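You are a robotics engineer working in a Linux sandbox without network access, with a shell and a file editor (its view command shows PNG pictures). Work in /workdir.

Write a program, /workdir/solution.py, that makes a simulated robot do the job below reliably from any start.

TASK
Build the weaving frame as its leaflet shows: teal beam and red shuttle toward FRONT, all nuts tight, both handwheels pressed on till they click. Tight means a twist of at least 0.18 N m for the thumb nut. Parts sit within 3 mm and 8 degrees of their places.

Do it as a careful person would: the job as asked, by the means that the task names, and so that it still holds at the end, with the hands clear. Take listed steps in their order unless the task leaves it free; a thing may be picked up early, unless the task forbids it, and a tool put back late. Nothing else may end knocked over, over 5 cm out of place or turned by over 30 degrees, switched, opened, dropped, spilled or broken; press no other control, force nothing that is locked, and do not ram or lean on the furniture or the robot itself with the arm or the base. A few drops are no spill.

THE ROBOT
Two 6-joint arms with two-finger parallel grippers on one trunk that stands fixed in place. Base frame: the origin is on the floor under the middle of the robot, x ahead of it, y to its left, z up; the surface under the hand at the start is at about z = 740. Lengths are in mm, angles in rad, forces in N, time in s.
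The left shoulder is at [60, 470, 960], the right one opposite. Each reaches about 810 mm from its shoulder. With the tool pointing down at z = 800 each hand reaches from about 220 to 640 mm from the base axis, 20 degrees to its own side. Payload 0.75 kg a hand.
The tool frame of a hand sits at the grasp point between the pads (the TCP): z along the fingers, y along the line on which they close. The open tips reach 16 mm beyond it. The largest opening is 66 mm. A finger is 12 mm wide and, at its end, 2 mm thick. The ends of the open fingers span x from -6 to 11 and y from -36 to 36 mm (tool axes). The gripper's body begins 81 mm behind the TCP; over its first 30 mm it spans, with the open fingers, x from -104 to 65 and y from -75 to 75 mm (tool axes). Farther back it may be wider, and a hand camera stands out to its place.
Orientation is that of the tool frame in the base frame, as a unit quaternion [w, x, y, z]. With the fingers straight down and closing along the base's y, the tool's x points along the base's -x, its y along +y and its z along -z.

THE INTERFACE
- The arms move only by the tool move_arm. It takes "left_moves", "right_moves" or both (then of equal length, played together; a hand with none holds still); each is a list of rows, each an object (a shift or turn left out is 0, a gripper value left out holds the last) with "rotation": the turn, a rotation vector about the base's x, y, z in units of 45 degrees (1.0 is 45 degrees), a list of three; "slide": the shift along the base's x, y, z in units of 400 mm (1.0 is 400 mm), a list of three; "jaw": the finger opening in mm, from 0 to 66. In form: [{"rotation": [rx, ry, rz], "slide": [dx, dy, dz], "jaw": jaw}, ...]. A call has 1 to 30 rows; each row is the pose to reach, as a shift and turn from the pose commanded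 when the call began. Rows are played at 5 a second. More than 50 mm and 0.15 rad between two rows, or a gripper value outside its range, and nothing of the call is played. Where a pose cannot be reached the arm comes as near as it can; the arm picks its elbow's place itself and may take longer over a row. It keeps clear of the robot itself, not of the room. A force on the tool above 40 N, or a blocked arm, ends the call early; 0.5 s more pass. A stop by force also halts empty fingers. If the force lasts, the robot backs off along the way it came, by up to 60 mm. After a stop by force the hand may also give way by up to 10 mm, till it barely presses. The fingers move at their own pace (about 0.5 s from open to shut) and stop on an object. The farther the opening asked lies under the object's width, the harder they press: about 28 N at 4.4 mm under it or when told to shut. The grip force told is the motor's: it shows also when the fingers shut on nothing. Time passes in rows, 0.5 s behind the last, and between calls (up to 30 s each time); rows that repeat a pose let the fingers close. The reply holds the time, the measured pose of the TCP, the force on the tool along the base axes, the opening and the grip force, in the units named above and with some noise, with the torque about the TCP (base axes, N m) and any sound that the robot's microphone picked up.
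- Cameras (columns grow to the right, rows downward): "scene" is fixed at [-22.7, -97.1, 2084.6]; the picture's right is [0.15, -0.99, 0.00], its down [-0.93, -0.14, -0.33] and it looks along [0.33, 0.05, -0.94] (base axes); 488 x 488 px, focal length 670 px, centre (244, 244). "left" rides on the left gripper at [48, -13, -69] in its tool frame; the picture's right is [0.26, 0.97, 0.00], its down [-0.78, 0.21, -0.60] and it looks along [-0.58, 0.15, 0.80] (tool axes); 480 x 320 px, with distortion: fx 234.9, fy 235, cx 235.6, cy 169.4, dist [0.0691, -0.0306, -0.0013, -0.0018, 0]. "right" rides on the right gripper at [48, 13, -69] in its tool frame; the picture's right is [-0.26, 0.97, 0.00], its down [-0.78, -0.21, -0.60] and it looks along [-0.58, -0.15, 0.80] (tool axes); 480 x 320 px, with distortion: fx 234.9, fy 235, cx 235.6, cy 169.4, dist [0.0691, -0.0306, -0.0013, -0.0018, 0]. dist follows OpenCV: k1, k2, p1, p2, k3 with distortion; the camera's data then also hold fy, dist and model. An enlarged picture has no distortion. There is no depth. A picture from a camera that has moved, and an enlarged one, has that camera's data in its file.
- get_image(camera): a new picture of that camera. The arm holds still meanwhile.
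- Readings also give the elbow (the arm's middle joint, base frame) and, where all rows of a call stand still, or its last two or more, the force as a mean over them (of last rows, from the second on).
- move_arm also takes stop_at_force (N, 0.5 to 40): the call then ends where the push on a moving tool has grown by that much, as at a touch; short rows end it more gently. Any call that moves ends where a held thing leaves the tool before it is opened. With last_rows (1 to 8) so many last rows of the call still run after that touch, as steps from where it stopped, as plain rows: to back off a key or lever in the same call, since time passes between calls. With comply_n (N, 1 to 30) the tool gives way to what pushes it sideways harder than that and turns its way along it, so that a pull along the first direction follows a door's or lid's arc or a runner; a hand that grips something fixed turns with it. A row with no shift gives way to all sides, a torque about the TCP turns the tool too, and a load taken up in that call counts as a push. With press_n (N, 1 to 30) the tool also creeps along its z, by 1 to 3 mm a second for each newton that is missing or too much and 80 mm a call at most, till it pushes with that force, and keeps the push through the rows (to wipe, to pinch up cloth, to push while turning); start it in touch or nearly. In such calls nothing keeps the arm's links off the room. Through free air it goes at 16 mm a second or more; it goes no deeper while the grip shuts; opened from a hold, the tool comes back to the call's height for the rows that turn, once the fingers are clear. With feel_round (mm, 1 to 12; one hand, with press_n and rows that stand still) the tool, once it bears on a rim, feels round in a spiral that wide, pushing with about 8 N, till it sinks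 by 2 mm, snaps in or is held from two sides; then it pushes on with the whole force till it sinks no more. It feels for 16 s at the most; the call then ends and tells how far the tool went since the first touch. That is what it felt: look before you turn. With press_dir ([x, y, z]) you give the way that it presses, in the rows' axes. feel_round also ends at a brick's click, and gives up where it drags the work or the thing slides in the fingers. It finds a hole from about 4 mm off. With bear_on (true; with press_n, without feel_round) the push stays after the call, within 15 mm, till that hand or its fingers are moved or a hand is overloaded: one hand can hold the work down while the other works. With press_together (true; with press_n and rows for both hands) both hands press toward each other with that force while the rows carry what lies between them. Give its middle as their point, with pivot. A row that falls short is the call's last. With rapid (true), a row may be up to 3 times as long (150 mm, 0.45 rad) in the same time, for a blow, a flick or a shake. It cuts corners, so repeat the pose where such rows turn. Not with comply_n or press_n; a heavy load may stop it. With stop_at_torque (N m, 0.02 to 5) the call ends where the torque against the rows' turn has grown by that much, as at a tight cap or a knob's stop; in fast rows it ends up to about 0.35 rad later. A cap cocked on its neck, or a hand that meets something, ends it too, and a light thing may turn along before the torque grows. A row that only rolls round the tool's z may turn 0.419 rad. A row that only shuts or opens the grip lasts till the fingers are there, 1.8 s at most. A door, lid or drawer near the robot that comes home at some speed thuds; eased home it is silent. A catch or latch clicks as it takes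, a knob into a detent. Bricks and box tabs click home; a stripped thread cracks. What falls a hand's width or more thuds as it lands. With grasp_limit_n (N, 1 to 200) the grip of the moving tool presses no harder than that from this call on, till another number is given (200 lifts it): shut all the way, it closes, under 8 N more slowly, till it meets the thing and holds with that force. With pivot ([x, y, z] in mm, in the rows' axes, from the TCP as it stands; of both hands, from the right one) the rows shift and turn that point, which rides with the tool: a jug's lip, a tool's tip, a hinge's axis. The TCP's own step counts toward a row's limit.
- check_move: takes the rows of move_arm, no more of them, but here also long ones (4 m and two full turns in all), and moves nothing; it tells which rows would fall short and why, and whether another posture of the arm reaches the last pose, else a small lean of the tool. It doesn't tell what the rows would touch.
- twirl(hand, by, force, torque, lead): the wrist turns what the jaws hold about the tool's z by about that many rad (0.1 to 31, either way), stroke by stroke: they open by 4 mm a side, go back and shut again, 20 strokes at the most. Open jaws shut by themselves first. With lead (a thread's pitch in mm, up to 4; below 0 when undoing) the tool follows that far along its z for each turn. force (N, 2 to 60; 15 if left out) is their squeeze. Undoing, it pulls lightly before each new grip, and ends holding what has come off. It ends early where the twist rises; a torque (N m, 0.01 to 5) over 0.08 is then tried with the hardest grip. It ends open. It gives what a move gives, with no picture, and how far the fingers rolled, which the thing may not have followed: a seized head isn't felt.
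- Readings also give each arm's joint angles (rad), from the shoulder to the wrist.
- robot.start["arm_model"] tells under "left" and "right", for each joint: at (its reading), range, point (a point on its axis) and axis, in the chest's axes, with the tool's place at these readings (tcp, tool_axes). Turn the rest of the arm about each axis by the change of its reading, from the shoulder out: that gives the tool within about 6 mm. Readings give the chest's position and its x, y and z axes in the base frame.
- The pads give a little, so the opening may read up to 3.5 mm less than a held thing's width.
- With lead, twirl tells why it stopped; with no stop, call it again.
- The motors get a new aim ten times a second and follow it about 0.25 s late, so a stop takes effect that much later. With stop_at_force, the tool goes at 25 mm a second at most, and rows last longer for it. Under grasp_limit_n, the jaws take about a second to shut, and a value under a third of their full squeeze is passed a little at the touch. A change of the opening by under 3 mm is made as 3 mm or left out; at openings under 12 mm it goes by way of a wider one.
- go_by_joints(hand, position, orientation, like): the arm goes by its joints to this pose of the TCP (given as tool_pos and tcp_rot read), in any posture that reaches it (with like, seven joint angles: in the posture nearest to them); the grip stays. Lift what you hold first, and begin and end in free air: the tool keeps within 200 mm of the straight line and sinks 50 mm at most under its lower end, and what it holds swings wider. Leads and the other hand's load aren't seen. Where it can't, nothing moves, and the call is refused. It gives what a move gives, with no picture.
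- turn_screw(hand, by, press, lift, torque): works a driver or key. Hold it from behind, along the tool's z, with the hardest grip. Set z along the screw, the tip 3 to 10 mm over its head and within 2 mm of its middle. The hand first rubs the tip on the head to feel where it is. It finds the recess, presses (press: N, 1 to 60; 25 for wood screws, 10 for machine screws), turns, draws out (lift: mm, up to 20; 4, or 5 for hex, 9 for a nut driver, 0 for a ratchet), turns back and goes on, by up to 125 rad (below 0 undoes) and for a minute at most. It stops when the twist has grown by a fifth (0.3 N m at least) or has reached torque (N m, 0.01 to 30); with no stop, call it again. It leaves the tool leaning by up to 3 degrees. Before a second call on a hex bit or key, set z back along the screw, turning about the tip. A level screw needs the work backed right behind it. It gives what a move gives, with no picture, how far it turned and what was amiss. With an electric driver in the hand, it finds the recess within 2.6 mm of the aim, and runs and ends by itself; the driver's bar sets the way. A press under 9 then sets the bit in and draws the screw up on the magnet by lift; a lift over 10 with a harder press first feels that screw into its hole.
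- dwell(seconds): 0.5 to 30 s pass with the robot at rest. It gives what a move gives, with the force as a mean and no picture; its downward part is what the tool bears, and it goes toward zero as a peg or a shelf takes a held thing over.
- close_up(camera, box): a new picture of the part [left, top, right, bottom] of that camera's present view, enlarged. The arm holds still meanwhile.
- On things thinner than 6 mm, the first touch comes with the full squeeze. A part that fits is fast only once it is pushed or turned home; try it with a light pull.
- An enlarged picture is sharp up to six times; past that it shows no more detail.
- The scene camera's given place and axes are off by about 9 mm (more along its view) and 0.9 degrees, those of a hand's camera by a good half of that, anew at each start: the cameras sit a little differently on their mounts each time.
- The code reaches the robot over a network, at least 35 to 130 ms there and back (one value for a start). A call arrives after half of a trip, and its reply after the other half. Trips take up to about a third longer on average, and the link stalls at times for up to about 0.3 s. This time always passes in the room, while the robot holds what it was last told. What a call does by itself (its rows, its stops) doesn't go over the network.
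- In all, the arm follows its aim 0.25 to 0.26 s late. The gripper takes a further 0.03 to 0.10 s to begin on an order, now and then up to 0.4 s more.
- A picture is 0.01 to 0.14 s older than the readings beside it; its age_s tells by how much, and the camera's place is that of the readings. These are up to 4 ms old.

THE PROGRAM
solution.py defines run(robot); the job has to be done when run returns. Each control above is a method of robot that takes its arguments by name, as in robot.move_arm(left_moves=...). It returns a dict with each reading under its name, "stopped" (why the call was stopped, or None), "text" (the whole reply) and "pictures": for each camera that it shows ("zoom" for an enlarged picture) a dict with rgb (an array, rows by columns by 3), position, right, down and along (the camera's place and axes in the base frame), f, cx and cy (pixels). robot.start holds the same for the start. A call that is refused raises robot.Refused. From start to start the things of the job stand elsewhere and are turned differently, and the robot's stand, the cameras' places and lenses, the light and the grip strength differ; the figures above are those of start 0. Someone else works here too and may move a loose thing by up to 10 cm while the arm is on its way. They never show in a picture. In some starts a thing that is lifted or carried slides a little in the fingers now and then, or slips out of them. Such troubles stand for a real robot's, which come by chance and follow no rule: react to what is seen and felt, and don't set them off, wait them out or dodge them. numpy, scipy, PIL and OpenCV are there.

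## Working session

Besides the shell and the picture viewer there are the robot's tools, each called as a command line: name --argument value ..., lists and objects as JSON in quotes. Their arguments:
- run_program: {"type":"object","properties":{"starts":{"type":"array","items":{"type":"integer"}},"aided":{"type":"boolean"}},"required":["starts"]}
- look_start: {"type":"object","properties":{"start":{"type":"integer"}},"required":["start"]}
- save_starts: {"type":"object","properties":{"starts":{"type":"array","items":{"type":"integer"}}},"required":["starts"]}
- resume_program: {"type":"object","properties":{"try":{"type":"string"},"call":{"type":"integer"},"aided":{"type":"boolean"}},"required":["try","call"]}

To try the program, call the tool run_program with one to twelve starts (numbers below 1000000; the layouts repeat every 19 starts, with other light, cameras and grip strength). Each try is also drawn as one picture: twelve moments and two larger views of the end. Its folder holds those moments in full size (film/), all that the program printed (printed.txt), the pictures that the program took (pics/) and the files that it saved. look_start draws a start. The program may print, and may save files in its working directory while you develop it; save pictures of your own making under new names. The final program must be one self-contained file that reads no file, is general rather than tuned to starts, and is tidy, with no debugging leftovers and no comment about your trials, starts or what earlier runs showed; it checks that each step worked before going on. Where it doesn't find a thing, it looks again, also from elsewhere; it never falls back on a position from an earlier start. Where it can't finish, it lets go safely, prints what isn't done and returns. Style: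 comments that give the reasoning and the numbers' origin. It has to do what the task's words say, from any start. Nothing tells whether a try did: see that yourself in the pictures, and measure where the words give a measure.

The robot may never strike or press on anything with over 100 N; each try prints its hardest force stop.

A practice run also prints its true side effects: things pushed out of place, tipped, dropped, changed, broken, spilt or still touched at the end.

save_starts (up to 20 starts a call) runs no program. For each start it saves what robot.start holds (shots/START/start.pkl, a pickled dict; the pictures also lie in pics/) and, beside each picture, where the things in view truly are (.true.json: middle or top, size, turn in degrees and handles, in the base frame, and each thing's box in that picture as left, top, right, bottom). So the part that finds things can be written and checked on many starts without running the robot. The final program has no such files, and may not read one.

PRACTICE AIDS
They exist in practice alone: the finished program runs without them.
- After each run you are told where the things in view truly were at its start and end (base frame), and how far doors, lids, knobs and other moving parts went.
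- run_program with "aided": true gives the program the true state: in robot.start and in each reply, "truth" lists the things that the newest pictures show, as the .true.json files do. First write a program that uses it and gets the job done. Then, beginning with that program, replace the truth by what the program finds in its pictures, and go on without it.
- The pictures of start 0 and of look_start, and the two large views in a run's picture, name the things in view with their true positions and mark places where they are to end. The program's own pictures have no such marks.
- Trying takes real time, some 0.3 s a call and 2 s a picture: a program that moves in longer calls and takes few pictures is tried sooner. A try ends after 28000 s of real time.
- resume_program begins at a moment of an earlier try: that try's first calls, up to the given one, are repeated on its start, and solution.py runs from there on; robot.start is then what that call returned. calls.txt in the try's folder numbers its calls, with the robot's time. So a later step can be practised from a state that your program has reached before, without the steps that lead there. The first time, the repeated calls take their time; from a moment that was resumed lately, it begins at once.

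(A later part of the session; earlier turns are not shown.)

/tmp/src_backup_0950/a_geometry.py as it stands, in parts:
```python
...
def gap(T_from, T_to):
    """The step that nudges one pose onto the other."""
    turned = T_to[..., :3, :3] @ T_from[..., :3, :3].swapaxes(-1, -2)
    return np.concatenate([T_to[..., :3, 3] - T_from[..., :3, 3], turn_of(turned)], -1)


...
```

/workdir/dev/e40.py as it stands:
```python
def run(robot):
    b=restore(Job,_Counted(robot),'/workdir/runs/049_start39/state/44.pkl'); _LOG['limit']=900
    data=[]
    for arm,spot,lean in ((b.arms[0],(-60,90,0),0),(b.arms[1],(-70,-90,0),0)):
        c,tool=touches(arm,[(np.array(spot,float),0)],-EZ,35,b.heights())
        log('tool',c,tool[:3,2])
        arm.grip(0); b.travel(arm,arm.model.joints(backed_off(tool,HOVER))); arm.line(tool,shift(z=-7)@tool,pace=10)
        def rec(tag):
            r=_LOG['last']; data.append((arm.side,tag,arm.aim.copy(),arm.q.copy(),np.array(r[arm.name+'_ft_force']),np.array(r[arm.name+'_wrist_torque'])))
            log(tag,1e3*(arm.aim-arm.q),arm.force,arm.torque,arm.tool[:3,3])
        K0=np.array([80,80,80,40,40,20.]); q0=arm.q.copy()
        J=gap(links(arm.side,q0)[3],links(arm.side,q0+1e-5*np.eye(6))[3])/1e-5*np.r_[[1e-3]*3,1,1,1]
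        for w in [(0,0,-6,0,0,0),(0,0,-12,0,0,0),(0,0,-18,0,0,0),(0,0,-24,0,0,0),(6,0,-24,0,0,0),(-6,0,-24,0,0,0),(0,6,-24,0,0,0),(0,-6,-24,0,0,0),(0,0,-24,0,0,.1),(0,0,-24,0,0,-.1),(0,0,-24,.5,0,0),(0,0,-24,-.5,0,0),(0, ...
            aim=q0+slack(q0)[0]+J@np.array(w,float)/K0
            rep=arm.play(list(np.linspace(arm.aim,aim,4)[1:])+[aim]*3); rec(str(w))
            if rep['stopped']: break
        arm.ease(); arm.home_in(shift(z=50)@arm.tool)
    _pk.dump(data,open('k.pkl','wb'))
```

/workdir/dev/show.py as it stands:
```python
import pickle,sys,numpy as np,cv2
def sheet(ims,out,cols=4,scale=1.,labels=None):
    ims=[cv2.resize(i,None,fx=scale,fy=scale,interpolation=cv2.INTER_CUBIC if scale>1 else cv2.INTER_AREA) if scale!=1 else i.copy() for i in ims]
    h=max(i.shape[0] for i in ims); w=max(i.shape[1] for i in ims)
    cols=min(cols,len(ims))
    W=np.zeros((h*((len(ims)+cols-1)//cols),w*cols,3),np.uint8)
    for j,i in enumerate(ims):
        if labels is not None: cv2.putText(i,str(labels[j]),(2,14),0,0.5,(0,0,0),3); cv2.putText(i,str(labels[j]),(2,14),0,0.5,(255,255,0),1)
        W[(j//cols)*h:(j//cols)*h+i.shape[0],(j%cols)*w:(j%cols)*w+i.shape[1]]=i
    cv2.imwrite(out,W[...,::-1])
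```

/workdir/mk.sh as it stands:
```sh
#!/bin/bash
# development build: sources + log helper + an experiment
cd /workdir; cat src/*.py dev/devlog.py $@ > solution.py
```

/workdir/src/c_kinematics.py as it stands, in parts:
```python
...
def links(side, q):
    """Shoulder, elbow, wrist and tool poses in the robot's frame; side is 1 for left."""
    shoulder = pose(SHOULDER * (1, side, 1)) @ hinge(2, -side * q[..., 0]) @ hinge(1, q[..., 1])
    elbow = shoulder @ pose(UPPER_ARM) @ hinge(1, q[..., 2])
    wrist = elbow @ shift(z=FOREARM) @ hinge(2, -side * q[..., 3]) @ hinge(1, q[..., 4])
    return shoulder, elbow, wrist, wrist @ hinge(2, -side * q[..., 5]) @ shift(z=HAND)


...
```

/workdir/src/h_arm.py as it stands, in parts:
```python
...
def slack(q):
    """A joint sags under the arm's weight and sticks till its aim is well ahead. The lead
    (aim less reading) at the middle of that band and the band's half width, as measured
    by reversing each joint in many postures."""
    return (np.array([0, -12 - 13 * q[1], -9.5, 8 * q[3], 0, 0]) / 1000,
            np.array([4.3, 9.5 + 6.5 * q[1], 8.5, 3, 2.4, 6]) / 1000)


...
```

```bash
cd /workdir; sed -E 's/  */ /g' runs/050_start39/log.txt | cut -c1-170 | cut -d' ' -f4-
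```

```text
tool 0.08 [-0.04 -0.25 -0.97]
follow right 14 [ 0.34 -0.87 -0.13 -4.8 4.81 -2.11] [2.83 1.03 1.3 ]
follow left 16 [ -2.56 2.21 1.71 -1.4 -9.43 -10.02] [-4.29 5.98 0.51]
follow left 8 [ 1.23 -0.94 -0.73 3.2 7.26 6.97] [ 0.79 -0.62 0.6 ]
(0, 0, -6, 0, 0, 0) [ 0.49 17.11 16.77 -5.04 1.95 1.62] [-0.9 0.79 16.3 ] [-0.1 -0.11 -0.02] [-58.25 97.41 15.98]
(0, 0, -12, 0, 0, 0) [ 1.48 59.31 40.44 -13.97 7.91 0.36] [ 1.13 -2.57 33.3 ] [-0.04 -0.06 -0.06] [-57.92 97.24 15.62]
>> 'stopped in row 4 (left hand): the force on the tool passed its limit at 43 N (the readings are from after the stop); the commanded pose is now the measure
(0, 0, -18, 0, 0, 0) [ 0. -23.92 -9.5 2.27 0. 0. ] [-1.67 1.43 0.5 ] [-0.02 -0.05 0.03] [-57.39 97.63 16.92]
follow left 5 [ 1.33 -1.17 5.82 -3.98 -4.07 -4.17] [-0.77 1.32 -2.5 ]
follow left 1 [-0.29 -0.58 -0.55 -2.73 2.29 -0.65] [-0.19 0.51 -2.3 ]
tool 0.1 [-0.26 0. -0.97]
follow left 16 [ 0.15 1.64 -0.73 2.27 -1.77 6.26] [ 1.26 -2.13 1.5 ]
follow right 13 [-2.55 -0.16 -0.03 1.48 7.33 -4.85] [-3.75 -2.32 0.8 ]
follow right 8 [ 0.28 0.55 -5.49 -3.93 -1.57 -0.43] [-4.97 -3.5 10.9 ]
(0, 0, -6, 0, 0, 0) [ -1.22 11.61 6.73 2.54 -3.71 -12.04] [-7.69 -4.45 20.1 ] [-0.49 -1.51 -0.37] [-62.29 -88.65 20.8 ]
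(0, 0, -12, 0, 0, 0) [ -2.28 46.29 22.2 6.3 -10.29 -17.52] [-8.98 -4.54 38.5 ] [-1.1 -2.67 -0.55] [-61.62 -89.32 20.52]
(0, 0, -18, 0, 0, 0) [ -4.24 84.28 30.45 8.3 -4.61 -18.66] [ 0.88 3.16 14.3 ] [-0.67 -0.86 0.03] [-60.92 -89.17 19.8 ]
(0, 0, -24, 0, 0, 0) [ -6.18 121.3 40.48 14.22 -5.94 -18.54] [ 3.04 4.99 31.9 ] [-1.29 -1.71 0.04] [-60.61 -90.14 19.21]
(6, 0, -24, 0, 0, 0) [-29.97 109.04 20.1 2.85 -24.01 -27.72] [-11.62 -1.57 28.11] [-0.86 -2.26 -0.48] [-59.67 -89.3 18.69]
(-6, 0, -24, 0, 0, 0) [ 11.7 134.39 58.29 34.67 -6.38 -25.47] [ 8.81 3.55 38.5 ] [-1.43 -1.91 0.35] [-66.05 -92.67 20.2 ]
(0, 6, -24, 0, 0, 0) [ 20.91 114.53 23.01 37.03 -15.15 -25.56] [-1.83 -6.79 28.89] [-0.66 -1.67 -0.14] [-60.08 -89.53 19.19]
(0, -6, -24, 0, 0, 0) [-37.47 130.73 50.97 15.14 5.52 -12. ] [ 8.22 13.08 32.81] [-1.71 -1.69 0.68] [-61.24 -93.84 18.46]
(0, 0, -24, 0, 0, 0.1) [ -8.65 122.79 36.65 29.4 -8.31 -14.62] [ 2.34 0.71 28.7 ] [-1.02 -1.35 0.43] [-61.4 -92.28 18.88]
(0, 0, -24, 0, 0, -0.1) [-10.51 122.74 36.55 27.67 -6.44 -14.49] [ 2.66 1.61 29.2 ] [-1.13 -1.39 0.48] [-61.26 -91.58 18.81]
(0, 0, -24, 0.5, 0, 0) [ -7.49 119.69 32.76 27.7 -10.13 -26.2 ] [ 0.42 0.05 30.4 ] [-1.06 -1.69 0.19] [-61.02 -90.8 19.11]
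(0, 0, -24, -0.5, 0, 0) [ -9.01 126.55 39.47 18.25 0.5 -10.99] [ 4.62 4.26 30.4 ] [-1.27 -1.34 0.32] [-61.28 -91.87 18.71]
(0, 0, -24, 0, 0.5, 0) [ -9.04 128.03 40.76 32.85 2.75 -19.05] [ 5.18 2.65 31.1 ] [-1.29 -1.48 0.37] [-61.67 -92.06 18.79]
(0, 0, -24, 0, -0.5, 0) [ -9.03 117.14 31.81 19.44 -16.31 -19.79] [-5.74 -2.4 28.1 ] [-0.91 -1.72 0.07] [-61.18 -91.5 18.63]
(0, 0, -12, 0, 0, 0) [ -5.04 50.08 16.42 8.76 -11.2 -19.44] [-3.44 -1.72 0.3 ] [-0. -0.03 0.02] [-63.42 -89.55 21.06]
(0, 0, -3, 0, 0, 0) [ -5.19 19.33 30.25 10.57 -17.51 -18.99] [-0.61 -0.28 -2.2 ] [ 0.03 -0.04 0.04] [-53.46 -81.14 40.37]
follow right 5 [-18.62 -11.28 -36.24 -39.12 70.12 14.75] [ 1.12 0.78 -2. ]
follow right 5 [-1.36 -0.94 2.15 -0.49 -1.1 -2.5 ] [ 0.9 -0.22 1.2 ]
follow right 1 [ 0.6 0.14 -0.27 -2.4 -0.89 -1.89] [ 5.06 2.59 -1. ]
```

```bash
cd /workdir/dev; cat > t61.py <<'E'
from core import *
D=pickle.load(open('/workdir/runs/050_start39/k.pkl','rb'))
R=[]
for side,tag,aim,q,f,t in D:
    J=gap(links(side,q)[3],links(side,q+1e-5*np.eye(6))[3])/1e-5*np.r_[[1e-3]*3,1,1,1]
    tau=-J@np.r_[f,t]; R.append((aim-q-slack(q)[0],tau)); 
for r in R[:2]+R[3:5]: print(np.round(1e3*r[0],1),np.round(r[1],2),np.round(r[1]/r[0]))
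for name,S in (('left',R[:2]),('right a',R[3:5]),('right b',R[5:17])):
    L=np.array([r[0] for r in S]);T=np.array([r[1] for r in S])
    print(name,[tuple(np.round(np.polyfit(L[:,j],T[:,j],1),1).tolist())+(round(1e3*np.ptp(L[:,j])),) for j in range(6)])
E
python t61.py
```

```text
[ 0.5 41.  26.3 -7.3  2.   1.6] [-0.14  9.37  4.73 -0.62  0.4   0.05] [-286.  228.  180.   85.  206.   34.]
[  1.5  83.3  49.9 -16.2   7.9   0.4] [-0.42 19.9  11.11 -1.47  1.56  0.08] [-282.  239.  222.   90.  198.  209.]
[ -1.2  34.3  16.2   1.3  -3.7 -12. ] [-0.22  8.65  2.    0.38 -1.66 -0.53] [180. 252. 123. 291. 447.  44.]
[ -2.3  69.   31.7   5.1 -10.3 -17.5] [-0.38 17.63  6.    0.74 -2.11 -0.92] [166. 256. 189. 144. 205.  52.]
left [(-279.4, -0.0, 1), (249.5, -0.9, 42), (269.3, -2.3, 24), (94.6, 0.1, 9), (195.2, 0.0, 6), (-17.4, 0.1, 1)]
right a [(149.6, -0.0, 1), (258.7, -0.2, 35), (258.8, -2.2, 15), (94.2, 0.3, 4), (69.1, -1.4, 7), (70.2, 0.3, 5)]
right b [(83.3, 0.2, 58), (230.1, -17.9, 50), (246.6, -3.9, 38), (46.1, -0.1, 34), (104.6, 0.5, 30), (30.8, 0.4, 17)]
```

```bash
cd /workdir; sed -i 's/K0=np.array(\[80,80,80,40,40,20.\])/K0=np.array([83,240,245,50,100,30.])/; s/((b.arms\[0\],(-60,90,0),0),(b.arms\[1\],(-70,-90,0),0))/((b.arms[0],(-75,120,0),0),(b.arms[0],(50,20,16),0),(b.arms[1],(-100,-40,0),0),(b.arms[1],(50,-40,16),0))/; s/(0,0,-6,0,0,0),(0,0,-12,0,0,0),(0,0,-18,0,0,0),(0,0,-24,0,0,0),(6,0,-24,0,0,0),(-6,0,-24,0,0,0),(0,6,-24,0,0,0),(0,-6,-24,0,0,0),(0,0,-24,0,0,.1),(0,0,-24,0,0,-.1),(0,0,-24,.5,0,0),(0,0,-24,-.5,0,0),(0,0,-24,0,.5,0),(0,0,-24,0,-.5,0)/(0,0,-10,0,0,0),(0,0,-24,0,0,0),(10,0,-24,0,0,0),(-10,0,-24,0,0,0),(0,10,-24,0,0,0),(0,-10,-24,0,0,0),(0,0,-24,0,0,.4),(0,0,-24,0,0,-.4)/; s/rep=arm.play(list(np.linspace(arm.aim,aim,4)\[1:\])+\[aim\]\*3)/rep=arm.play(list(np.linspace(arm.aim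,aim,4)[1:])+[aim]*3)/' dev/e40.py; sed -i 's/J@np.array(w,float)\/K0/J@(np.array(w,float)*[1,1,1,1,1,1])\/K0/' dev/e40.py; ./mk.sh dev/e40.py
```

```text
(no output)
```

resume_program --try "049_start39" --call 44

```text
start 39: the program crashed; ended at 95 s after 18 calls; force stops 0; side effects: none; picture: runs/051_start39/film.png
truly, at the start (base frame, mm): frame base middle [534.0, -102.0, 790.0], turned 5.0 degrees; frame side middle [520.0, 75.0, 771.0], turned -91.0 degrees; frame side middle [520.0, 137.0, 771.0], turned -89.0 degrees; teal cloth beam middle [507.0, -332.0, 771.0], turned 0.0 degrees; cream warp beam middle [573.0, -332.0, 771.0], turned 0.0 degrees; bearing cap middle [380.0, 290.0, 754.0], turned 29.0 degrees; bearing cap middle [510.0, 196.0, 760.0], turned -24.0 degrees; bearing cap middle [585.0, 289.0, 751.0], turned 166.0 degrees; bearing cap middle [648.0, 196.0, 755.0], turned 75.0 degrees; heddle middle [628.0, -325.0, 796.0], turned -90.0 degrees; shed stick middle [452.0, -325.0, 773.0], turned -90.0 degrees; red stick shuttle middle [405.0, -325.0, 773.0], turned -90.0 degrees; handwheel middle [346.0, -230.0, 772.0], turned -161.0 degrees; handwheel middle [346.0, -300.0, 772.0], turned -161.0 degrees; thumb nut middle [355.0, 190.0, 757.0], turned -90.0 degrees; thumb nut middle [355.0, 128.0, 757.0], turned -90.0 degrees
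truly, at the end (base frame, mm): frame base middle [534.0, -102.0, 790.0], turned 5.0 degrees; frame side middle [520.0, 75.0, 771.0], turned -91.0 degrees; frame side middle [520.0, 137.0, 771.0], turned -89.0 degrees; teal cloth beam middle [507.0, -332.0, 771.0], turned 0.0 degrees; cream warp beam middle [573.0, -332.0, 771.0], turned 0.0 degrees; bearing cap middle [380.0, 289.0, 754.0], turned 29.0 degrees; bearing cap middle [510.0, 196.0, 760.0], turned -24.0 degrees; bearing cap middle [585.0, 289.0, 751.0], turned 166.0 degrees; bearing cap middle [648.0, 196.0, 754.0], turned 74.0 degrees; heddle middle [628.0, -325.0, 796.0], turned -90.0 degrees; shed stick middle [452.0, -325.0, 773.0], turned -90.0 degrees; red stick shuttle middle [405.0, -325.0, 773.0], turned -90.0 degrees; handwheel middle [346.0, -230.0, 772.0], turned -161.0 degrees; handwheel middle [346.0, -300.0, 772.0], turned -161.0 degrees; thumb nut middle [355.0, 66.0, 757.0], turned -90.0 degrees; thumb nut middle [361.0, -9.0, 757.0], turned -100.0 degrees
Traceback (most recent call last):
  File "solution.py", line 3119, in run
    arm.grip(0); b.travel(arm,arm.model.joints(backed_off(tool,HOVER))); arm.line(tool,shift(z=-7)@tool,pace=10)
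                 ~~~~~~~~^^^^^^^^^^^^^^^^^^^^^^^^^^^^^^^^^^^^^^^^^^^^^^
  File "solution.py", line 1580, in travel
    knots = self.route(arm, goal)
  File "solution.py", line 1569, in route
    raise Trouble(f"no free way for the {arm.name} arm")
<run_path>.Trouble: no free way for the left arm
```

```bash
cd /workdir; sed -E 's/  */ /g' runs/051_start39/log.txt | grep -v follow | cut -c1-170 | cut -d' ' -f4- | sed -E 's/\[[^]]*\] //; s/(\.[0-9])[0-9]/\1/g' | cut -c1-100; cd dev; cat > t61.py <<'E'
from core import *
D=pickle.load(open('/workdir/runs/051_start39/k.pkl','rb'))
R=[]
for side,tag,aim,q,f,t in D:
    J=gap(links(side,q)[3],links(side,q+1e-5*np.eye(6))[3])/1e-5*np.r_[[1e-3]*3,1,1,1]
    tau=-J@np.r_[f,t]; R.append((aim-q-slack(q)[0],tau)); 
for k in range(0,len(R),10):
    S=R[k:k+10]
    L=np.array([r[0] for r in S]);T=np.array([r[1] for r in S])
    print([tuple(np.round(np.polyfit(L[:,j],T[:,j],1),1).tolist())+(round(1e3*np.ptp(L[:,j])),) for j in range(6)])
E
python t61.py
```

```text
tool 0.0 [ 0.2 0. -0.9]
(0, 0, -10, 0, 0, 0) [-0.5 0.5 7.1] [-0.0 -0.0 -0. ] [-81.2 121.8 16.2]
(0, 0, -24, 0, 0, 0) [-0.8 1.8 21.2 ] [-0.0 -0.0 -0.0] [-81.1 121.7 15.9]
(10, 0, -24, 0, 0, 0) [-8.1 -1.3 20.3] [0.0 0.1 0.0] [-80.4 122.1 15.7]
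(-10, 0, -24, 0, 0, 0) [10.5 -0.0 23.8] [ 0.1 -0.1 -0.0] [-80.5 121.4 15.8]
(0, 10, -24, 0, 0, 0) [ 1.1 -11.8 22.2] [-0.0 -0.0 0.0] [-80.5 122. 15.7]
(0, -10, -24, 0, 0, 0) [-0.6 11.2 21.5] [ 0.1 -0.0 -0.0] [-80.6 121.4 15.8]
(0, 0, -24, 0, 0, 0.4) [ 1.8 -2.8 21.7 ] [ 0.1 0.0 -0.0] [-80.5 121.7 15.6]
(0, 0, -24, 0, 0, -0.4) [ 1.5 -1.0 23.7 ] [ 0.1 0.0 -0.0] [-80.6 121.6 15.6]
(0, 0, -12, 0, 0, 0) [ 1.1 0.3 12.5 ] [ 0.0 -0.0 -0.0] [-80.6 121.6 15.8]
(0, 0, -3, 0, 0, 0) [-0.7 1.7 1.8 ] [-0.0 -0.0 -0.0] [-80.5 122.1 16.2]
tool inf [ 0. 0. -1.]Traceback (most recent call last):
  File "/workdir/dev/t61.py", line 2, in <module>
    D=pickle.load(open('/workdir/runs/051_start39/k.pkl','rb'))
                  ~~~~^^^^^^^^^^^^^^^^^^^^^^^^^^^^^^^^^^^^^^^^
FileNotFoundError: [Errno 2] No such file or directory: '/workdir/runs/051_start39/k.pkl'
```

```bash
cd /workdir; rm -rf dev/src_bak2; cp -r src dev/src_bak2; cat dev/ed.py; grep -n "press(\|relax()\|ease()\|assume(\|LET_GO\|last_held\|HOLDERS\|MAT_TOP" src/*.py | cut -c1-130 | grep -v "^src/h_arm\|^src/l_fast"; grep -n -A12 "^HOLDERS" src/*.py | cut -c1-150;  grep -n -B1 -A22 "^MATERIALS\|^COLOURS" src/b_solids.py | cut -c1-140 | head -24
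```

```text
def _p(f): return f if f.startswith('/') else '/workdir/src/'+f+('' if f.endswith('.py') else '.py')
def sub(f,a,b,n=1):
    f=_p(f); s=open(f).read(); assert a in s,(f,a); open(f,'w').write(s.replace(a,b,n))
def between(f,a,b,new):
    f=_p(f); s=open(f).read(); i=s.index(a); j=s.index(b,i) if b else len(s); open(f,'w').write(s[:i]+new+s[j:])
src/g_search.py:22:HOLDERS = {"shuttle": [(-75, -245, 16.7)], "shed stick": [(-28, -245, 16.6)],
src/g_search.py:26:MAT_TOP = Shape([box(both(MAT_HALF[0] - 6), both(MAT_HALF[1] - 6), (-1, 0), "mat")])
src/g_search.py:89:        over_mat = covered(view, [(Thing("mat's top", MAT_TOP), pose())]) & ~view.blue
src/i_bench.py:162:        return [pose(place) for place in HOLDERS.get(name, ())]
src/j_grasps.py:153:LET_GO = {"shuttle": 7.0, "shed stick": 7.0, "nut": 6.5}
src/j_grasps.py:171:    def last_held(self):
src/j_grasps.py:173:        return shift(z=LET_GO.get(self.name, 0)) @ self.T
src/j_grasps.py:198:        return [pose(HOLDERS[name][0])], np.array([4.0])
src/j_grasps.py:220:    stances = [bench.base.T @ seat.last_held for seat in seats] + list(places)
src/k_handling.py:68:        return super().haunts(name) + [self.base.T @ shift(y=-6 * (name == "wheel")) @ seat.last_held
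src/k_handling.py:165:        odd = covered(view, [(Thing("mat's top", MAT_TOP), pose())]) & ~taken & ~view.blue
src/k_handling.py:319:        catches, floor = CATCHES[part.name], LET_GO.get(part.name, 0)
src/k_handling.py:320:        goal, opening = self.best_twin(arm, self.base.T @ seat.last_held)
src/m_dragging.py:100:        stance = bench.base.T @ seat.last_held
src/m_dragging.py:272:        arm.ease()
src/n_job.py:128:        arm.ease()
src/n_job.py:129:        arm.relax()
src/g_search.py:22:HOLDERS = {"shuttle": [(-75, -245, 16.7)], "shed stick": [(-28, -245, 16.6)],
src/g_search.py-23-           "teal beam": [(27, -245, 22)], "cream beam": [(93, -245, 22)],
src/g_search.py-24-           "heddle": [(148, -245, 12.6)], "wheel": [(-134, -150, 23.4), (-134, -220, 23.4)]}
src/g_search.py-25-HALF_TURN = spin(EZ, np.pi)
src/g_search.py-26-MAT_TOP = Shape([box(both(MAT_HALF[0] - 6), both(MAT_HALF[1] - 6), (-1, 0), "mat")])
src/g_search.py-27-
src/g_search.py-28-
src/g_search.py-29-def doubt_of(across, up, tilt, yaw):
src/g_search.py-30-    """A pose's covariance from its spreads in mm and degrees."""
src/g_search.py-31-    return np.diag(np.array([across, across, up, tilt * DEG, tilt * DEG, yaw * DEG]) ** 2)
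src/g_search.py-32-
src/g_search.py-33-
src/g_search.py-34-def covered(view, stage):
7-# Colours of upward faces, read from pictures whose colour cast was taken out on the mat.
8:COLOURS = {
9-    "mat": (92, 117, 148), "wood": (212, 180, 130), "board": (204, 161, 111),
10-    "walnut": (152, 112, 84), "brass": (175, 139, 62), "teal": (73, 158, 161),
11-    "cream": (235, 235, 218), "red": (147, 55, 57), "black": (66, 65, 63),
12-    "hole": (44, 34, 27), "steel": (200, 200, 200), "label": (98, 158, 158),
13-    "mirror": (125, 110, 90), "table": (204, 176, 130), "finger": (50, 48, 45),
14-    "tongue": (152, 112, 84),
15-}
16:MATERIALS = list(COLOURS)
17-PALETTE = np.array(list(COLOURS.values()), float)
18-
19-
20-class Solid:
21-    """A convex solid lofted through rings that have the same number of corners."""
22-
23-    def __init__(self, rings, material):
24-        rings = np.array(rings, float)
25-        count, n = rings.shape[:2]
26-        self.material = MATERIALS.index(material)
27-        self.corners = rings.reshape(-1, 3)
28-        faces = [list(range(n)), [(count - 1) * n + i for i in range(n)]]
29-        for r, i in itertools.product(range(count - 1), range(n)):
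30-            j = (i + 1) % n
```

```bash
cd /workdir; wc -l src/*.py; cat src/h_arm.py src/i_bench.py
```

```text
    82 src/a_geometry.py
    97 src/b_solids.py
    99 src/b_things.py
   124 src/c_kinematics.py
   292 src/d_edges.py
   228 src/e_locate.py
   105 src/f_room.py
   182 src/g_search.py
   301 src/h_arm.py
   195 src/i_bench.py
   250 src/j_grasps.py
   385 src/k_handling.py
   205 src/l_fastening.py
   279 src/m_dragging.py
   244 src/n_job.py
  3068 total

# ======================================================================================
# Moving an arm. Paths are lists of joint readings, one for each row of move_arm.
# ======================================================================================

# Limits with room for slack and zero errors; they also keep elbow and wrist from going
# straight, where the controller loses its way.
SAFE_LOW = np.array([-1.5, -1.5, 0.45, -2.0, 0.35, -2.98])
SAFE_HIGH = np.array([2.2, 1.19, 2.9, 2.0, 2.1, 2.98])
# The controller keeps the hand 29 mm off the edge (x, z) of the arms' plate, by check_move.
PLATE_EDGE, PLATE_MARGIN = np.array([152.0, 831.0]), 31.0
HAND_CORNERS = np.r_[BODY.corners, list(itertools.product((-2, 8), both(35), [FINGER_TIP]))]
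WIDEST = 66.0
WHOLE_PICTURE = [0, 0, 480, 320]
# In some postures an arm is a millimetre or two off its calibration.
POSTURE_DOUBT = np.diag([0.8 ** 2] * 3 + [0.002 ** 2] * 3)


def slack(q):
    """A joint sags under the arm's weight and sticks till its aim is well ahead. The lead
    (aim less reading) at the middle of that band and the band's half width, as measured
    by reversing each joint in many postures."""
    return (np.array([0, -12 - 13 * q[1], -9.5, 8 * q[3], 0, 0]) / 1000,
            np.array([4.3, 9.5 + 6.5 * q[1], 8.5, 3, 2.4, 6]) / 1000)


class Trouble(Exception):
    """A step did not come out as it should. A thing or a place may be named that is in doubt."""

    def __init__(self, message, suspect=None, place=None):
        super().__init__(message)
        self.suspect, self.place = suspect, place


class Arm:
    def __init__(self, robot, name, stand):
        self.robot, self.name = robot, name
        self.side = 1 if name == "left" else -1
        self.model = Calibration(self.side, stand, nominal_mount(self.side))
        self.other = self.load = self.tint = None
        self.heard = []
        self.bias = pose()  # what the last picture added to the calibration, for moves near by
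        self.read(robot.start)
        self.assume(0)

    def read(self, reply):
        # The robot lists a dummy third joint. Its angles come in steps of 1.5 mrad; the
        # tool's place comes in steps of 0.1 mm, and refines them.
        q = np.delete(np.array(reply[self.name + "_joint angles"], float), 2)
        rotation = Rotation.from_quat(np.roll(reply[self.name + "_tcp_rot"], -1)).as_matrix()
        T = links(self.side, q)[3]
        slopes = gap(T, links(self.side, q + 1e-5 * np.eye(6))[3]) / 1e-5
        weighted = slopes / np.repeat([0.05, 0.0006], 3) ** 2
        self.q = q + np.linalg.solve(weighted @ slopes.T + np.eye(6) / 0.0005 ** 2,
                                     weighted @ gap(T, pose(reply[self.name + "_tool_pos"], rotation)))
        self.opening = reply[self.name + "_width"]
        self.force, self.torque = (self.model.stand()[:3, :3] @ reply[self.name + key]
                                   for key in ("_ft_force", "_wrist_torque"))

    def assume(self, edge):
        """The robot does not tell its aim; it follows from where each joint is in its band."""
        middle, half = slack(self.q)
        self.aim = self.q + middle + edge * half

    @property
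    def told(self):  #DEV
        return links(self.side, self.q)[3]  #DEV

    @property
    def tool(self):
        return self.bias @ self.model.tool(self.q)

    @property
    def shoulder(self):
        return carry(self.model.stand(), SHOULDER * (1, self.side, 1))

    def spare(self, q):
        """How far these readings stay inside the arm's limits, in rad. Toward the plate that
        carries the arms, 150 mm count as one."""
        _, elbow, wrist, tool = links(self.side, q)
        forearm = carry(self.model.stand(), np.linspace(elbow[..., :3, 3], wrist[..., :3, 3], 6))
        fouls = ((forearm[..., 0] > CUPBOARD[0] - 20) & (forearm[..., 1] < CUPBOARD[1] + 20)).any(0)
        hand = HAND_CORNERS @ tool[..., [0, 2], :3].swapaxes(-1, -2) + tool[..., None, [0, 2], 3]
        off_plate = np.linalg.norm((hand - PLATE_EDGE).clip(0), axis=-1).min(-1) - PLATE_MARGIN
        return np.minimum(np.minimum(q - SAFE_LOW, SAFE_HIGH - q).min(-1), off_plate / 150) - 9 * fouls

    def reaches(self, poses):
        return self.spare(self.model.joints(poses))

    def outline(self):
        """Points on the hand and its load, in the tool frame."""
        parts = [BODY_SKIN, finger_points(self.opening)]
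        if self.load is not None:
            parts.append(carry(self.load.T, SKINS[self.load.name]))
        return np.concatenate(parts)

    def off_other(self, poses, points):
        """How near these points of the tool frame come to the other hand, at each pose."""
        T = inverse(self.other.tool) @ poses
        moved = points[::3] @ T[:, :3, :3].swapaxes(1, 2) + T[:, None, :3, 3]
        beyond = [np.maximum(solid.corners.min(0) - moved, moved - solid.corners.max(0)).clip(0)
                  for solid in BODY.solids + fingers_shape(self.other.opening).solids]
        return np.linalg.norm(beyond, axis=-1).min((0, 2))

    def off_other_arm(self, q):
        """How near the middle lines of the two forearms and wrists come, at these readings."""
        def spine(arm, q):
            _, elbow, wrist, tool = (T[..., :3, 3] for T in links(arm.side, q))
            return np.r_[np.linspace(elbow, wrist, 5), np.linspace(wrist, tool, 5)[1:3]]

        return np.linalg.norm(spine(self, q)[:, :, None] - spine(self.other, self.other.q), axis=3).min((0, 2))

    def riders(self, tool):
        riders = [(Thing("fingers", fingers_shape(self.opening)), tool)]
        return riders + ([] if self.load is None else [(self.load, tool @ self.load.T)])

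    def rows(self, aims, jaw=None):
        steps = gap(links(self.side, self.aim)[3], links(self.side, np.array(aims))[3])
        self.aim = aims[-1]
        grip = {} if jaw is None else {"jaw": float(np.clip(jaw, 0, WIDEST))}
        return [{"slide": list(step[:3] / 400), "rotation": list(step[3:] / (np.pi / 4)), **grip}
                for step in steps]

    def listen(self, reply):
        for line in reply["text"].splitlines():
            if line.startswith("heard"):
                self.heard += re.findall("snap|click|pop", line)
        return reply

    def note(self, reply):
        """Takes in a reply's readings for both arms."""
        for arm in (self, self.other):
            arm.read(reply)
        if reply["stopped"] or "out of reach" in reply["text"]:
            self.assume(0)
        return self.listen(reply)

    def send(self, rows, **options):
        try:
            return self.note(self.robot.move_arm(**{self.name + "_moves": rows}, **options))
        except self.robot.Refused as refusal:
            self.assume(0)
            raise Trouble(f"a move was refused: {refusal}") from None

    def play(self, aims, jaw=None, **options):
        """Runs through these aims, in as many calls as it takes, unless a call is stopped."""
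        for first in range(0, len(aims), 30):
            reply = self.send(self.rows(aims[first:first + 30], jaw), **options)
            if reply["stopped"]:
                break
        return reply

    def aims(self, path):
        """Aims for a path: each joint is led to the edge of its band, the way it is going.
        Also returns the edges at the end."""
        middle, half = slack(self.q)
        edge, last, aims = np.clip((self.aim - self.q - middle) / half, -1, 1), self.q, []
        for q in path:
            edge, last = np.clip(edge + (q - last) / 0.003, -1, 1), q
            middle, half = slack(q)
            aims.append(q + middle + edge * half)
        return aims, edge

    def follow(self, path, jaw=None, **options):
        """Runs a path through free air."""
        aims, edge = self.aims(path)
        # An arm that has been pushed away may stand more than a row's length off its aim.
        aims[:1] = np.linspace(self.aim, aims[0], 2 + int(np.abs(aims[0] - self.aim).max() / 0.07))[1:]
        reply = self.play(aims, jaw, **options)
        if not reply["stopped"]:
            self.assume(edge)
        log('   follow', self.name, len(path), gap(self.tool, self.bias @ self.model.tool(path[-1])) * [1, 1, 1, 1e3, 1e3, 1e3], self.force)  #DEV
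        return reply

    def paced(self, knots, pace):
        """A path through joint knots, eased at both ends. pace: mm a row at the most; a turn
        of 0.1 rad counts as 36 mm, which keeps rows within 50 mm and 0.15 rad."""
        knots = np.array([self.q] + list(knots))
        fine = np.concatenate([np.linspace(a, b, 2 + int(np.abs(b - a).max() / 0.03))[1:]
                               for a, b in zip(knots, knots[1:])])
        fine = np.r_[[self.q], fine]
        tools = links(self.side, fine)[3]
        steps = gap(tools[:-1], tools[1:])
        lengths = np.maximum(np.linalg.norm(steps[:, :3], axis=1),
                             360 * np.linalg.norm(steps[:, 3:], axis=1)) + 1e-9
        way = np.r_[0, np.cumsum(lengths)]
        count = int(np.ceil(way[-1] / pace)) + 2 * (way[-1] > 12)
        speeds = np.minimum(np.minimum(np.arange(count) + 1, count - np.arange(count)) / 2.5, 1)
        marks = np.cumsum(speeds) / speeds.sum() * way[-1]
        return np.stack([np.interp(marks, way, column) for column in fine.T], 1)

    def straight(self, *poses):
        """Joint knots along straight lines through these tool poses."""
        knots = []
        for start, end in zip((self.tool,) + poses, poses):
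            step = gap(start, end)
            shares = np.linspace(0, 1, 2 + int(max(size_of(step)) / 8))[1:]
            knots += [nudge(start, step * share) for share in shares]
        return self.model.joints(inverse(self.bias) @ np.array(knots))

    def line(self, *poses, pace=20.0, **options):
        return self.follow(self.paced(self.straight(*poses), pace), **options)

    def jog(self, change, rows=1, **options):
        """Adds to the aim of each joint."""
        return self.play(np.linspace(self.aim, self.aim + change, rows + 1)[1:], **options)

    @property
    def rolled(self):
        """The hand's turn about its own axis, clockwise as seen from behind."""
        return -self.side * self.q[5]

    def roll(self, by, **options):
        return self.jog(-self.side * by * np.eye(6)[5], int(abs(by) / 0.4) + 1, **options)

    def ease(self):
        """Takes the aim back to where the arm is, so that it stops pushing."""
        return self.jog(self.q + slack(self.q)[0] - self.aim, 3)

    def press(self, way, force, turns=np.zeros((12, 3)), **options):
        """Creeps in a direction till the hand pushes with that force, turning as it does."""
        axes = self.model.stand()[:3, :3]
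        rows = [{"rotation": list(vector)} for vector in turns @ axes / (np.pi / 4)]
        reply = self.send(rows, press_n=force, press_dir=list(way @ axes), **options)
        self.assume(0)
        return reply

    def relax(self):
        """After a press the aim lies an unknown way beyond the hand: it is drawn back, by 1 mm
        for each newton at a time, till the hand bears no more than friction accounts for."""
        for _ in range(12):
            if np.linalg.norm(self.force) < 6:
                break
            self.jog(self.model.joints(pose(self.force.clip(-20, 20)) @ self.model.tool(self.q)) - self.q)
        self.assume(0)

    def home_in(self, T, within=2.5, tries=4):
        """Corrects the pose till the readings put the tool that near. Returns the miss."""
        for _ in range(tries):
            far, turned = size_of(gap(self.tool, T))
            if far < within and turned < within / 2:
                break
            self.line(T)
        return size_of(gap(self.tool, T))[0]

    def steer(self, T, point, rise=False):
        """One fine step that brings a point of the tool frame, and the tool's turn about the
        upright, to where they are at pose T. Waist and elbow stick within 3 to 4 mm, so they
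        are left alone: the shoulder sets the height, and the light wrist does the rest."""
        free, at = [1, 3, 4, 5], pose(point)
        tools = self.bias @ self.model.tool(self.q + 1e-5 * np.eye(6)[free]) @ at
        slopes = gap(self.tool @ at, tools)[:, [0, 1, 2, 5]] / 1e-5
        miss = gap(self.tool @ at, T @ at)[[0, 1, 2, 5]]
        log('   steer', gap(self.tool @ at, T @ at) * [1, 1, 1, 1e3, 1e3, 1e3], 1e3 * (self.aim - self.q), self.force)  #DEV
        miss[2] = miss[2] if rise else min(miss[2], 0)
        miss *= (0.7, 0.7, 0.8, 0.7)  # the wrist creeps on, so a full step would overshoot
        change = np.zeros(6)
        change[free] = np.linalg.solve(slopes.T, miss)
        # To reverse, the shoulder's aim has to cross its whole band first.
        middle, half = slack(self.q)
        lead, way = (self.aim - self.q - middle)[1], -np.sign(miss[2])
        if lead * way < 0:
            change[1] += 0.8 * way * half[1] - lead
        return self.jog(change)

    def grip(self, opening, **options):
        return self.play([self.aim], jaw=opening, **options)

    def shoot(self, box=WHOLE_PICTURE):
        """An enlarged picture has no distortion, so even the whole view is taken as one."""
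        return self.listen(self.robot.close_up(camera=self.name, box=list(box)))["pictures"]["zoom"]

    def look(self, picture=None):
        """A view from where the hand is, placed by the mat's grid where it shows. Every
        such view also improves the arm's calibration."""
        picture = self.shoot() if picture is None else picture
        # The camera's given pose is finer than the joint readings, which are rounded.
        self.q = joints_for(self.side, camera_pose(picture) @ inverse(nominal_mount(self.side)))
        view = View(picture, self.model.camera(self.q), self.tint)
        self.tint, expected = view.tint, view.T
        spread = self.model.camera_doubt(self.q)
        doubt = None
        if np.trace(spread[3:, 3:]) < 0.012 ** 2:
            doubt = trace_grid(view, 25 * spread)
        if doubt is None and np.trace(spread[3:, 3:]) > 0.006 ** 2:
            view.T = guess_from_grid(view)
            doubt = trace_grid(view, np.diag([10.0 ** 2] * 3 + [0.05 ** 2] * 3))
            if doubt is not None and not self.model.poses:
                count_squares(view)
        miss = gap(expected, view.T)
        view.placed = doubt is not None and miss @ np.linalg.solve(spread + doubt, miss) < 120
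        if view.placed:
            self.model.learn(self.q, view.T, doubt)
            expected = self.model.camera(self.q)
            share = POSTURE_DOUBT @ np.linalg.inv(POSTURE_DOUBT + doubt)
            self.bias = nudge(expected, share @ gap(expected, view.T)) @ inverse(expected)
        view.T = self.bias @ self.model.camera(self.q)
        view.riders = self.riders(self.tool) + self.other.riders(self.other.tool)
        view.riders.append((Thing("body", BODY), self.other.tool))
        log('look', self.name, view.placed, np.round(miss * [1, 1, 1, 1e3, 1e3, 1e3], 1), doubt is not None and round(float(miss @ np.linalg.solve(spread + doubt, miss))), view=view)  #DEV
        return view

# ======================================================================================
# The bench: what is known of the room, getting about in it, and looking at things.
# ======================================================================================

DOWN = spin(EY, np.pi)  # the tool pointing down, its camera on the robot's side
REST = np.array([0.7, -0.62, 2.2, 0.0, 1.56, 0.7])  # folded beside the mat, hand high
MAT_OVER_FLOOR = 749.0  # the table's 740 and the mat's 9; the calibration refines it


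class Bench:
    def __init__(self, robot):
        self.robot = robot
        mat = find_mat(robot.start["pictures"]["scene"], MAT_OVER_FLOOR)
        self.arms = [Arm(robot, name, inverse(mat)) for name in ("left", "right")]
        self.arms[0].other, self.arms[1].other = self.arms[::-1]
        self.fixtures = [Thing(name, SHAPES[name], pose()) for name in ("mat", "table")]
        self.parts = [Thing(name, SHAPES[name]) for name, kind in KINDS.items()
                      for _ in range(kind[0])]
        self.base, self.surveyed = self.parts[0], False

    @property
    def things(self):
        return self.fixtures + [part for part in self.parts if part.T is not None]

    def heights(self, without=(), more=()):
        placed = [(t.shape, t.T) for t in self.things
                  if t.holder is None and t not in without and t.name != "table"]
        if any(part.T is None for part in self.parts):  # then keep over the tallest of them
            placed.append((Shape([box(both(260), both(430), (0, 95), "wood")]), pose()))
        return Heights(self.arms[0].model.stand(), placed + list(more))

    def route(self, arm, goal):
        """Joint knots to the goal that keep clear, by way of raised poses if need be."""
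        points, heights = arm.outline(), self.heights()

        def raised(q, lift):
            T = arm.model.tool(q)
            inward = unit((arm.model.stand() @ links(arm.side, q)[0] - T)[:3, 3] * (1, 1, 0))
            poses = np.array([pose(EZ * lift + inward * pull) @ T for pull in (0, 20, 50, 90)])
            able = np.flatnonzero(arm.reaches(poses) > 0)
            return [arm.model.joints(poses[able[0]])] if lift and len(able) else []

        lifts = sorted(itertools.product((0, 25, 50, 90, 140), repeat=2), key=sum)
        for margin, (first, last) in itertools.product((12.0, 6.0), lifts):
            knots = [arm.q] + raised(arm.q, first) + raised(goal, last) + [goal]
            path = np.concatenate([np.linspace(a, b, 2 + int(np.abs(b - a).max() / 0.015))
                                   for a, b in zip(knots, knots[1:])])
            poses, spare = arm.model.tool(path), arm.spare(path)
            # The ends may be tighter than the way between them, and straight up is always out.
            starting, ending = (np.linalg.norm(gap(poses, T)[:, :3], axis=1) < 2 * margin
                                for T in (poses[0], poses[-1]))
            if (spare.min() >= min(spare[0] - 0.01, 0)
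                    and heights.clear(poses[~starting & ~ending], points, margin).all()
                    and heights.clear(poses[ending | starting & (first == 0)], points, 0.8).all()):
                hands, arms = arm.off_other(poses, points), arm.off_other_arm(path) - 80
                if all(room.min() >= min(room[0] - 3, 2 * margin) for room in (hands, arms)):
                    return knots[1:]
        raise Trouble(f"no free way for the {arm.name} arm")

    def travel(self, arm, goal, jaw=None, alone=True):
        """Takes an arm to these joint readings through free air. Unless both are to work
        together, the other one first goes to its rest."""
        if alone:
            try:
                self.rest(arm.other)
            except Trouble:  # this one may be in its way
                self.rest(arm)
                self.rest(arm.other)
        knots = self.route(arm, goal)
        arm.bias = pose()
        reply = arm.follow(arm.paced(knots, 36 if arm.load is None else 26), jaw)
        if reply["stopped"] or np.abs(arm.q - goal).max() > 0.08:
            log('travel', arm.q - goal)  #DEV
            raise Trouble(f"the {arm.name} arm was held up on its way")

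    def rest(self, arm):
        if np.abs(arm.q - REST).max() > 0.1:
            self.travel(arm, REST, alone=False)

    def outlooks(self, arm, target, distance):
        """The joint readings and tool poses that show a point ahead of the fingers, with the
        heading and the two leans of each, and how steeply it looks down."""
        mount = arm.model.mount()
        spot = carry(mount, unit(np.array([0, -0.36, 1])) * distance)  # clear of the fingers
        out = unit((target - arm.shoulder) * (1, 1, 0))
        choices = np.array(list(itertools.product(
            range(-180, 180, 15), range(-30, 61, 10), range(-30, 31, 15)))) * DEG
        tilts = Rotation.from_rotvec(choices[:, 1:2] * np.cross(out, EZ) + choices[:, 2:] * out)
        poses = hinge(2, choices[:, 0]) @ DOWN
        poses[:, :3, :3] = tilts.as_matrix() @ poses[:, :3, :3]
        poses[:, :3, 3] = target - poses[:, :3, :3] @ spot
        steepness = -unit(target - (poses @ mount)[:, :3, 3])[:, 2]
        good = (arm.reaches(poses) > 0.02) & (steepness > 0.45)
        return arm.model.joints(poses)[good], poses[good], choices[good], steepness[good]

    def viewpoints(self, arm, target, distance, heading=None, lean=(0, 0)):
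        """Joint readings that show a point, best first."""
        q, poses, choices, steepness = self.outlooks(arm, target, distance)
        cost = np.linalg.norm(choices[:, 1:] - np.array(lean) * DEG, axis=1) + 3 * (1 - steepness)
        cost += (0.15 * np.abs(q - arm.q).max(1) if heading is None
                 else 0.7 * np.abs(wrap(choices[:, 0] - heading * DEG)))
        good = np.argsort(cost)[:120]
        return q[good[self.heights().clear(poses[good], arm.outline(), 12.0)]]

    def view_of(self, arm, target, distance, heading=None, lean=(0, 0)):
        """Goes and looks at a point. Returns None if this arm cannot get it in view."""
        for farther in (1.0, 1.25, 1.6):
            goals = self.viewpoints(arm, np.array(target, float), distance * farther, heading, lean)
            if len(goals):
                self.travel(arm, goals[0], WIDEST if arm.load is None else None)
                return arm.look()
        return None

    def calibrate(self, arm):
        """Finds the camera's seat and the arm's errors. Returns views of its half of the mat."""
        side = arm.side
        # The first view takes in a corner of the mat, which tells the bold squares apart.
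        self.travel(arm, self.viewpoints(arm, np.array([-120, side * 290.0, 0]), 290, 0)[0])
        shots = []
        for opening in (22.0, 42.0, WIDEST):
            arm.grip(opening)
            shots.append((arm.shoot(), arm.opening))
        arm.model.first_mount, agrees = find_mount(side, shots)
        log('mount', arm.name, gap(nominal_mount(side), arm.model.first_mount) * [1, 1, 1, 1e3, 1e3, 1e3], agrees)  #DEV
        if not arm.look(shots[-1][0]).placed:
            for distance, heading in ((220, 0), (200, 30), (240, -30), (170, 0)):
                view = self.view_of(arm, (-125, side * 305, 0), distance, side * heading)
                if view is not None and view.placed:
                    break
            else:
                raise Trouble(f"the {arm.name} hand's camera does not make out the mat's grid")
        # Headings and leans differ, so that each joint's error shows.
        views = [self.view_of(arm, (x, side * y, 0), 250, side * heading, (ahead, side * aside))
                 for x, y, heading, ahead, aside in (
                     (-110, 200, 0, 0, 0), (-70, 320, 60, -10, 15), (70, 320, 15, 0, -15),
                     (90, 200, -30, 10, 0), (0, 200, -75, 20, 15), (-120, 50, -30, 10, -15),
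                     (60, 30, 0, 20, 0))]
        return [view for view in views if view is not None]

    def unfold(self):
        """From wherever they start, both arms go outward, level or rising, to their rests."""
        paths = [arm.paced(arm.straight(arm.model.tool(REST)), 36) for arm in self.arms]
        count = max(len(path) for path in paths)
        rows = {arm.name + "_moves": arm.rows(arm.aims(np.r_[path, [REST] * count][:count])[0], WIDEST)
                for arm, path in zip(self.arms, paths)}
        self.arms[0].note(self.robot.move_arm(**rows))

    def nearest_arms(self, point):
        """The arms, the nearer one first; but one with a load comes last."""
        return sorted(self.arms, key=lambda arm: (arm.load is not None, np.linalg.norm(arm.shoulder - point)))

    def look_at(self, point, distance, heading=None):
        for arm in self.nearest_arms(point):
            view = self.view_of(arm, point, distance, heading)
            if view is not None:
                return view
        return None

    def haunts(self, name):
        """The poses at which a part is looked for first."""
        return [pose(place) for place in HOLDERS.get(name, ())]

    def find_all(self, parts, views, near=None):
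        """Finds the parts whose places are unknown. While some stay missing, it goes and
        looks where the views show least, first round the place where they last were."""
        spots = np.array(list(itertools.product(range(-180, 181, 30), range(-360, 421, 30), [0.0])))
        wanted = np.ones(len(spots))
        if near is not None:
            wanted += 8 * (np.linalg.norm((spots - near)[:, :2], axis=1) < 130)
        close = np.linalg.norm(spots[:, None] - spots, axis=2) < 75
        views, counted = list(views), 0
        for round_ in range(16):
            for name in KINDS:
                missing = [part for part in parts if part.name == name and part.T is None]
                if missing and views:
                    for part in search(missing, self.haunts(name), views, self.things, self.arms[0].model.stand()):
                        log('found', name, part.merit, part.middle.round(1), part.T[:3, 2], round(yaw_of(part.T) / DEG))  #DEV
            missing = [part.name for part in parts if part.T is None]
            if not missing:
                return
            for view in views[counted:]:
                depth, pixels = view.depth(spots), view.project(spots)
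                met = cast(view.stage(self.things), view.T[:3, 3], view.rays(pixels))[0]
                wanted[view.holds(pixels, 15) & (met > depth - 25) & (depth < 380)] *= 0.3
            counted = len(views)
            spot = np.argmax(close @ wanted)
            wanted[close[spot]] *= 0.5
            view = self.look_at(spots[spot], 230, (0, 50, -50)[round_ % 3])
            views += [view] * (view is not None)
        raise Trouble("not to be found: " + ", ".join(missing))

    def survey(self):
        self.find_all(self.parts, [view for arm in self.arms for view in self.calibrate(arm)])
        self.surveyed = True
```

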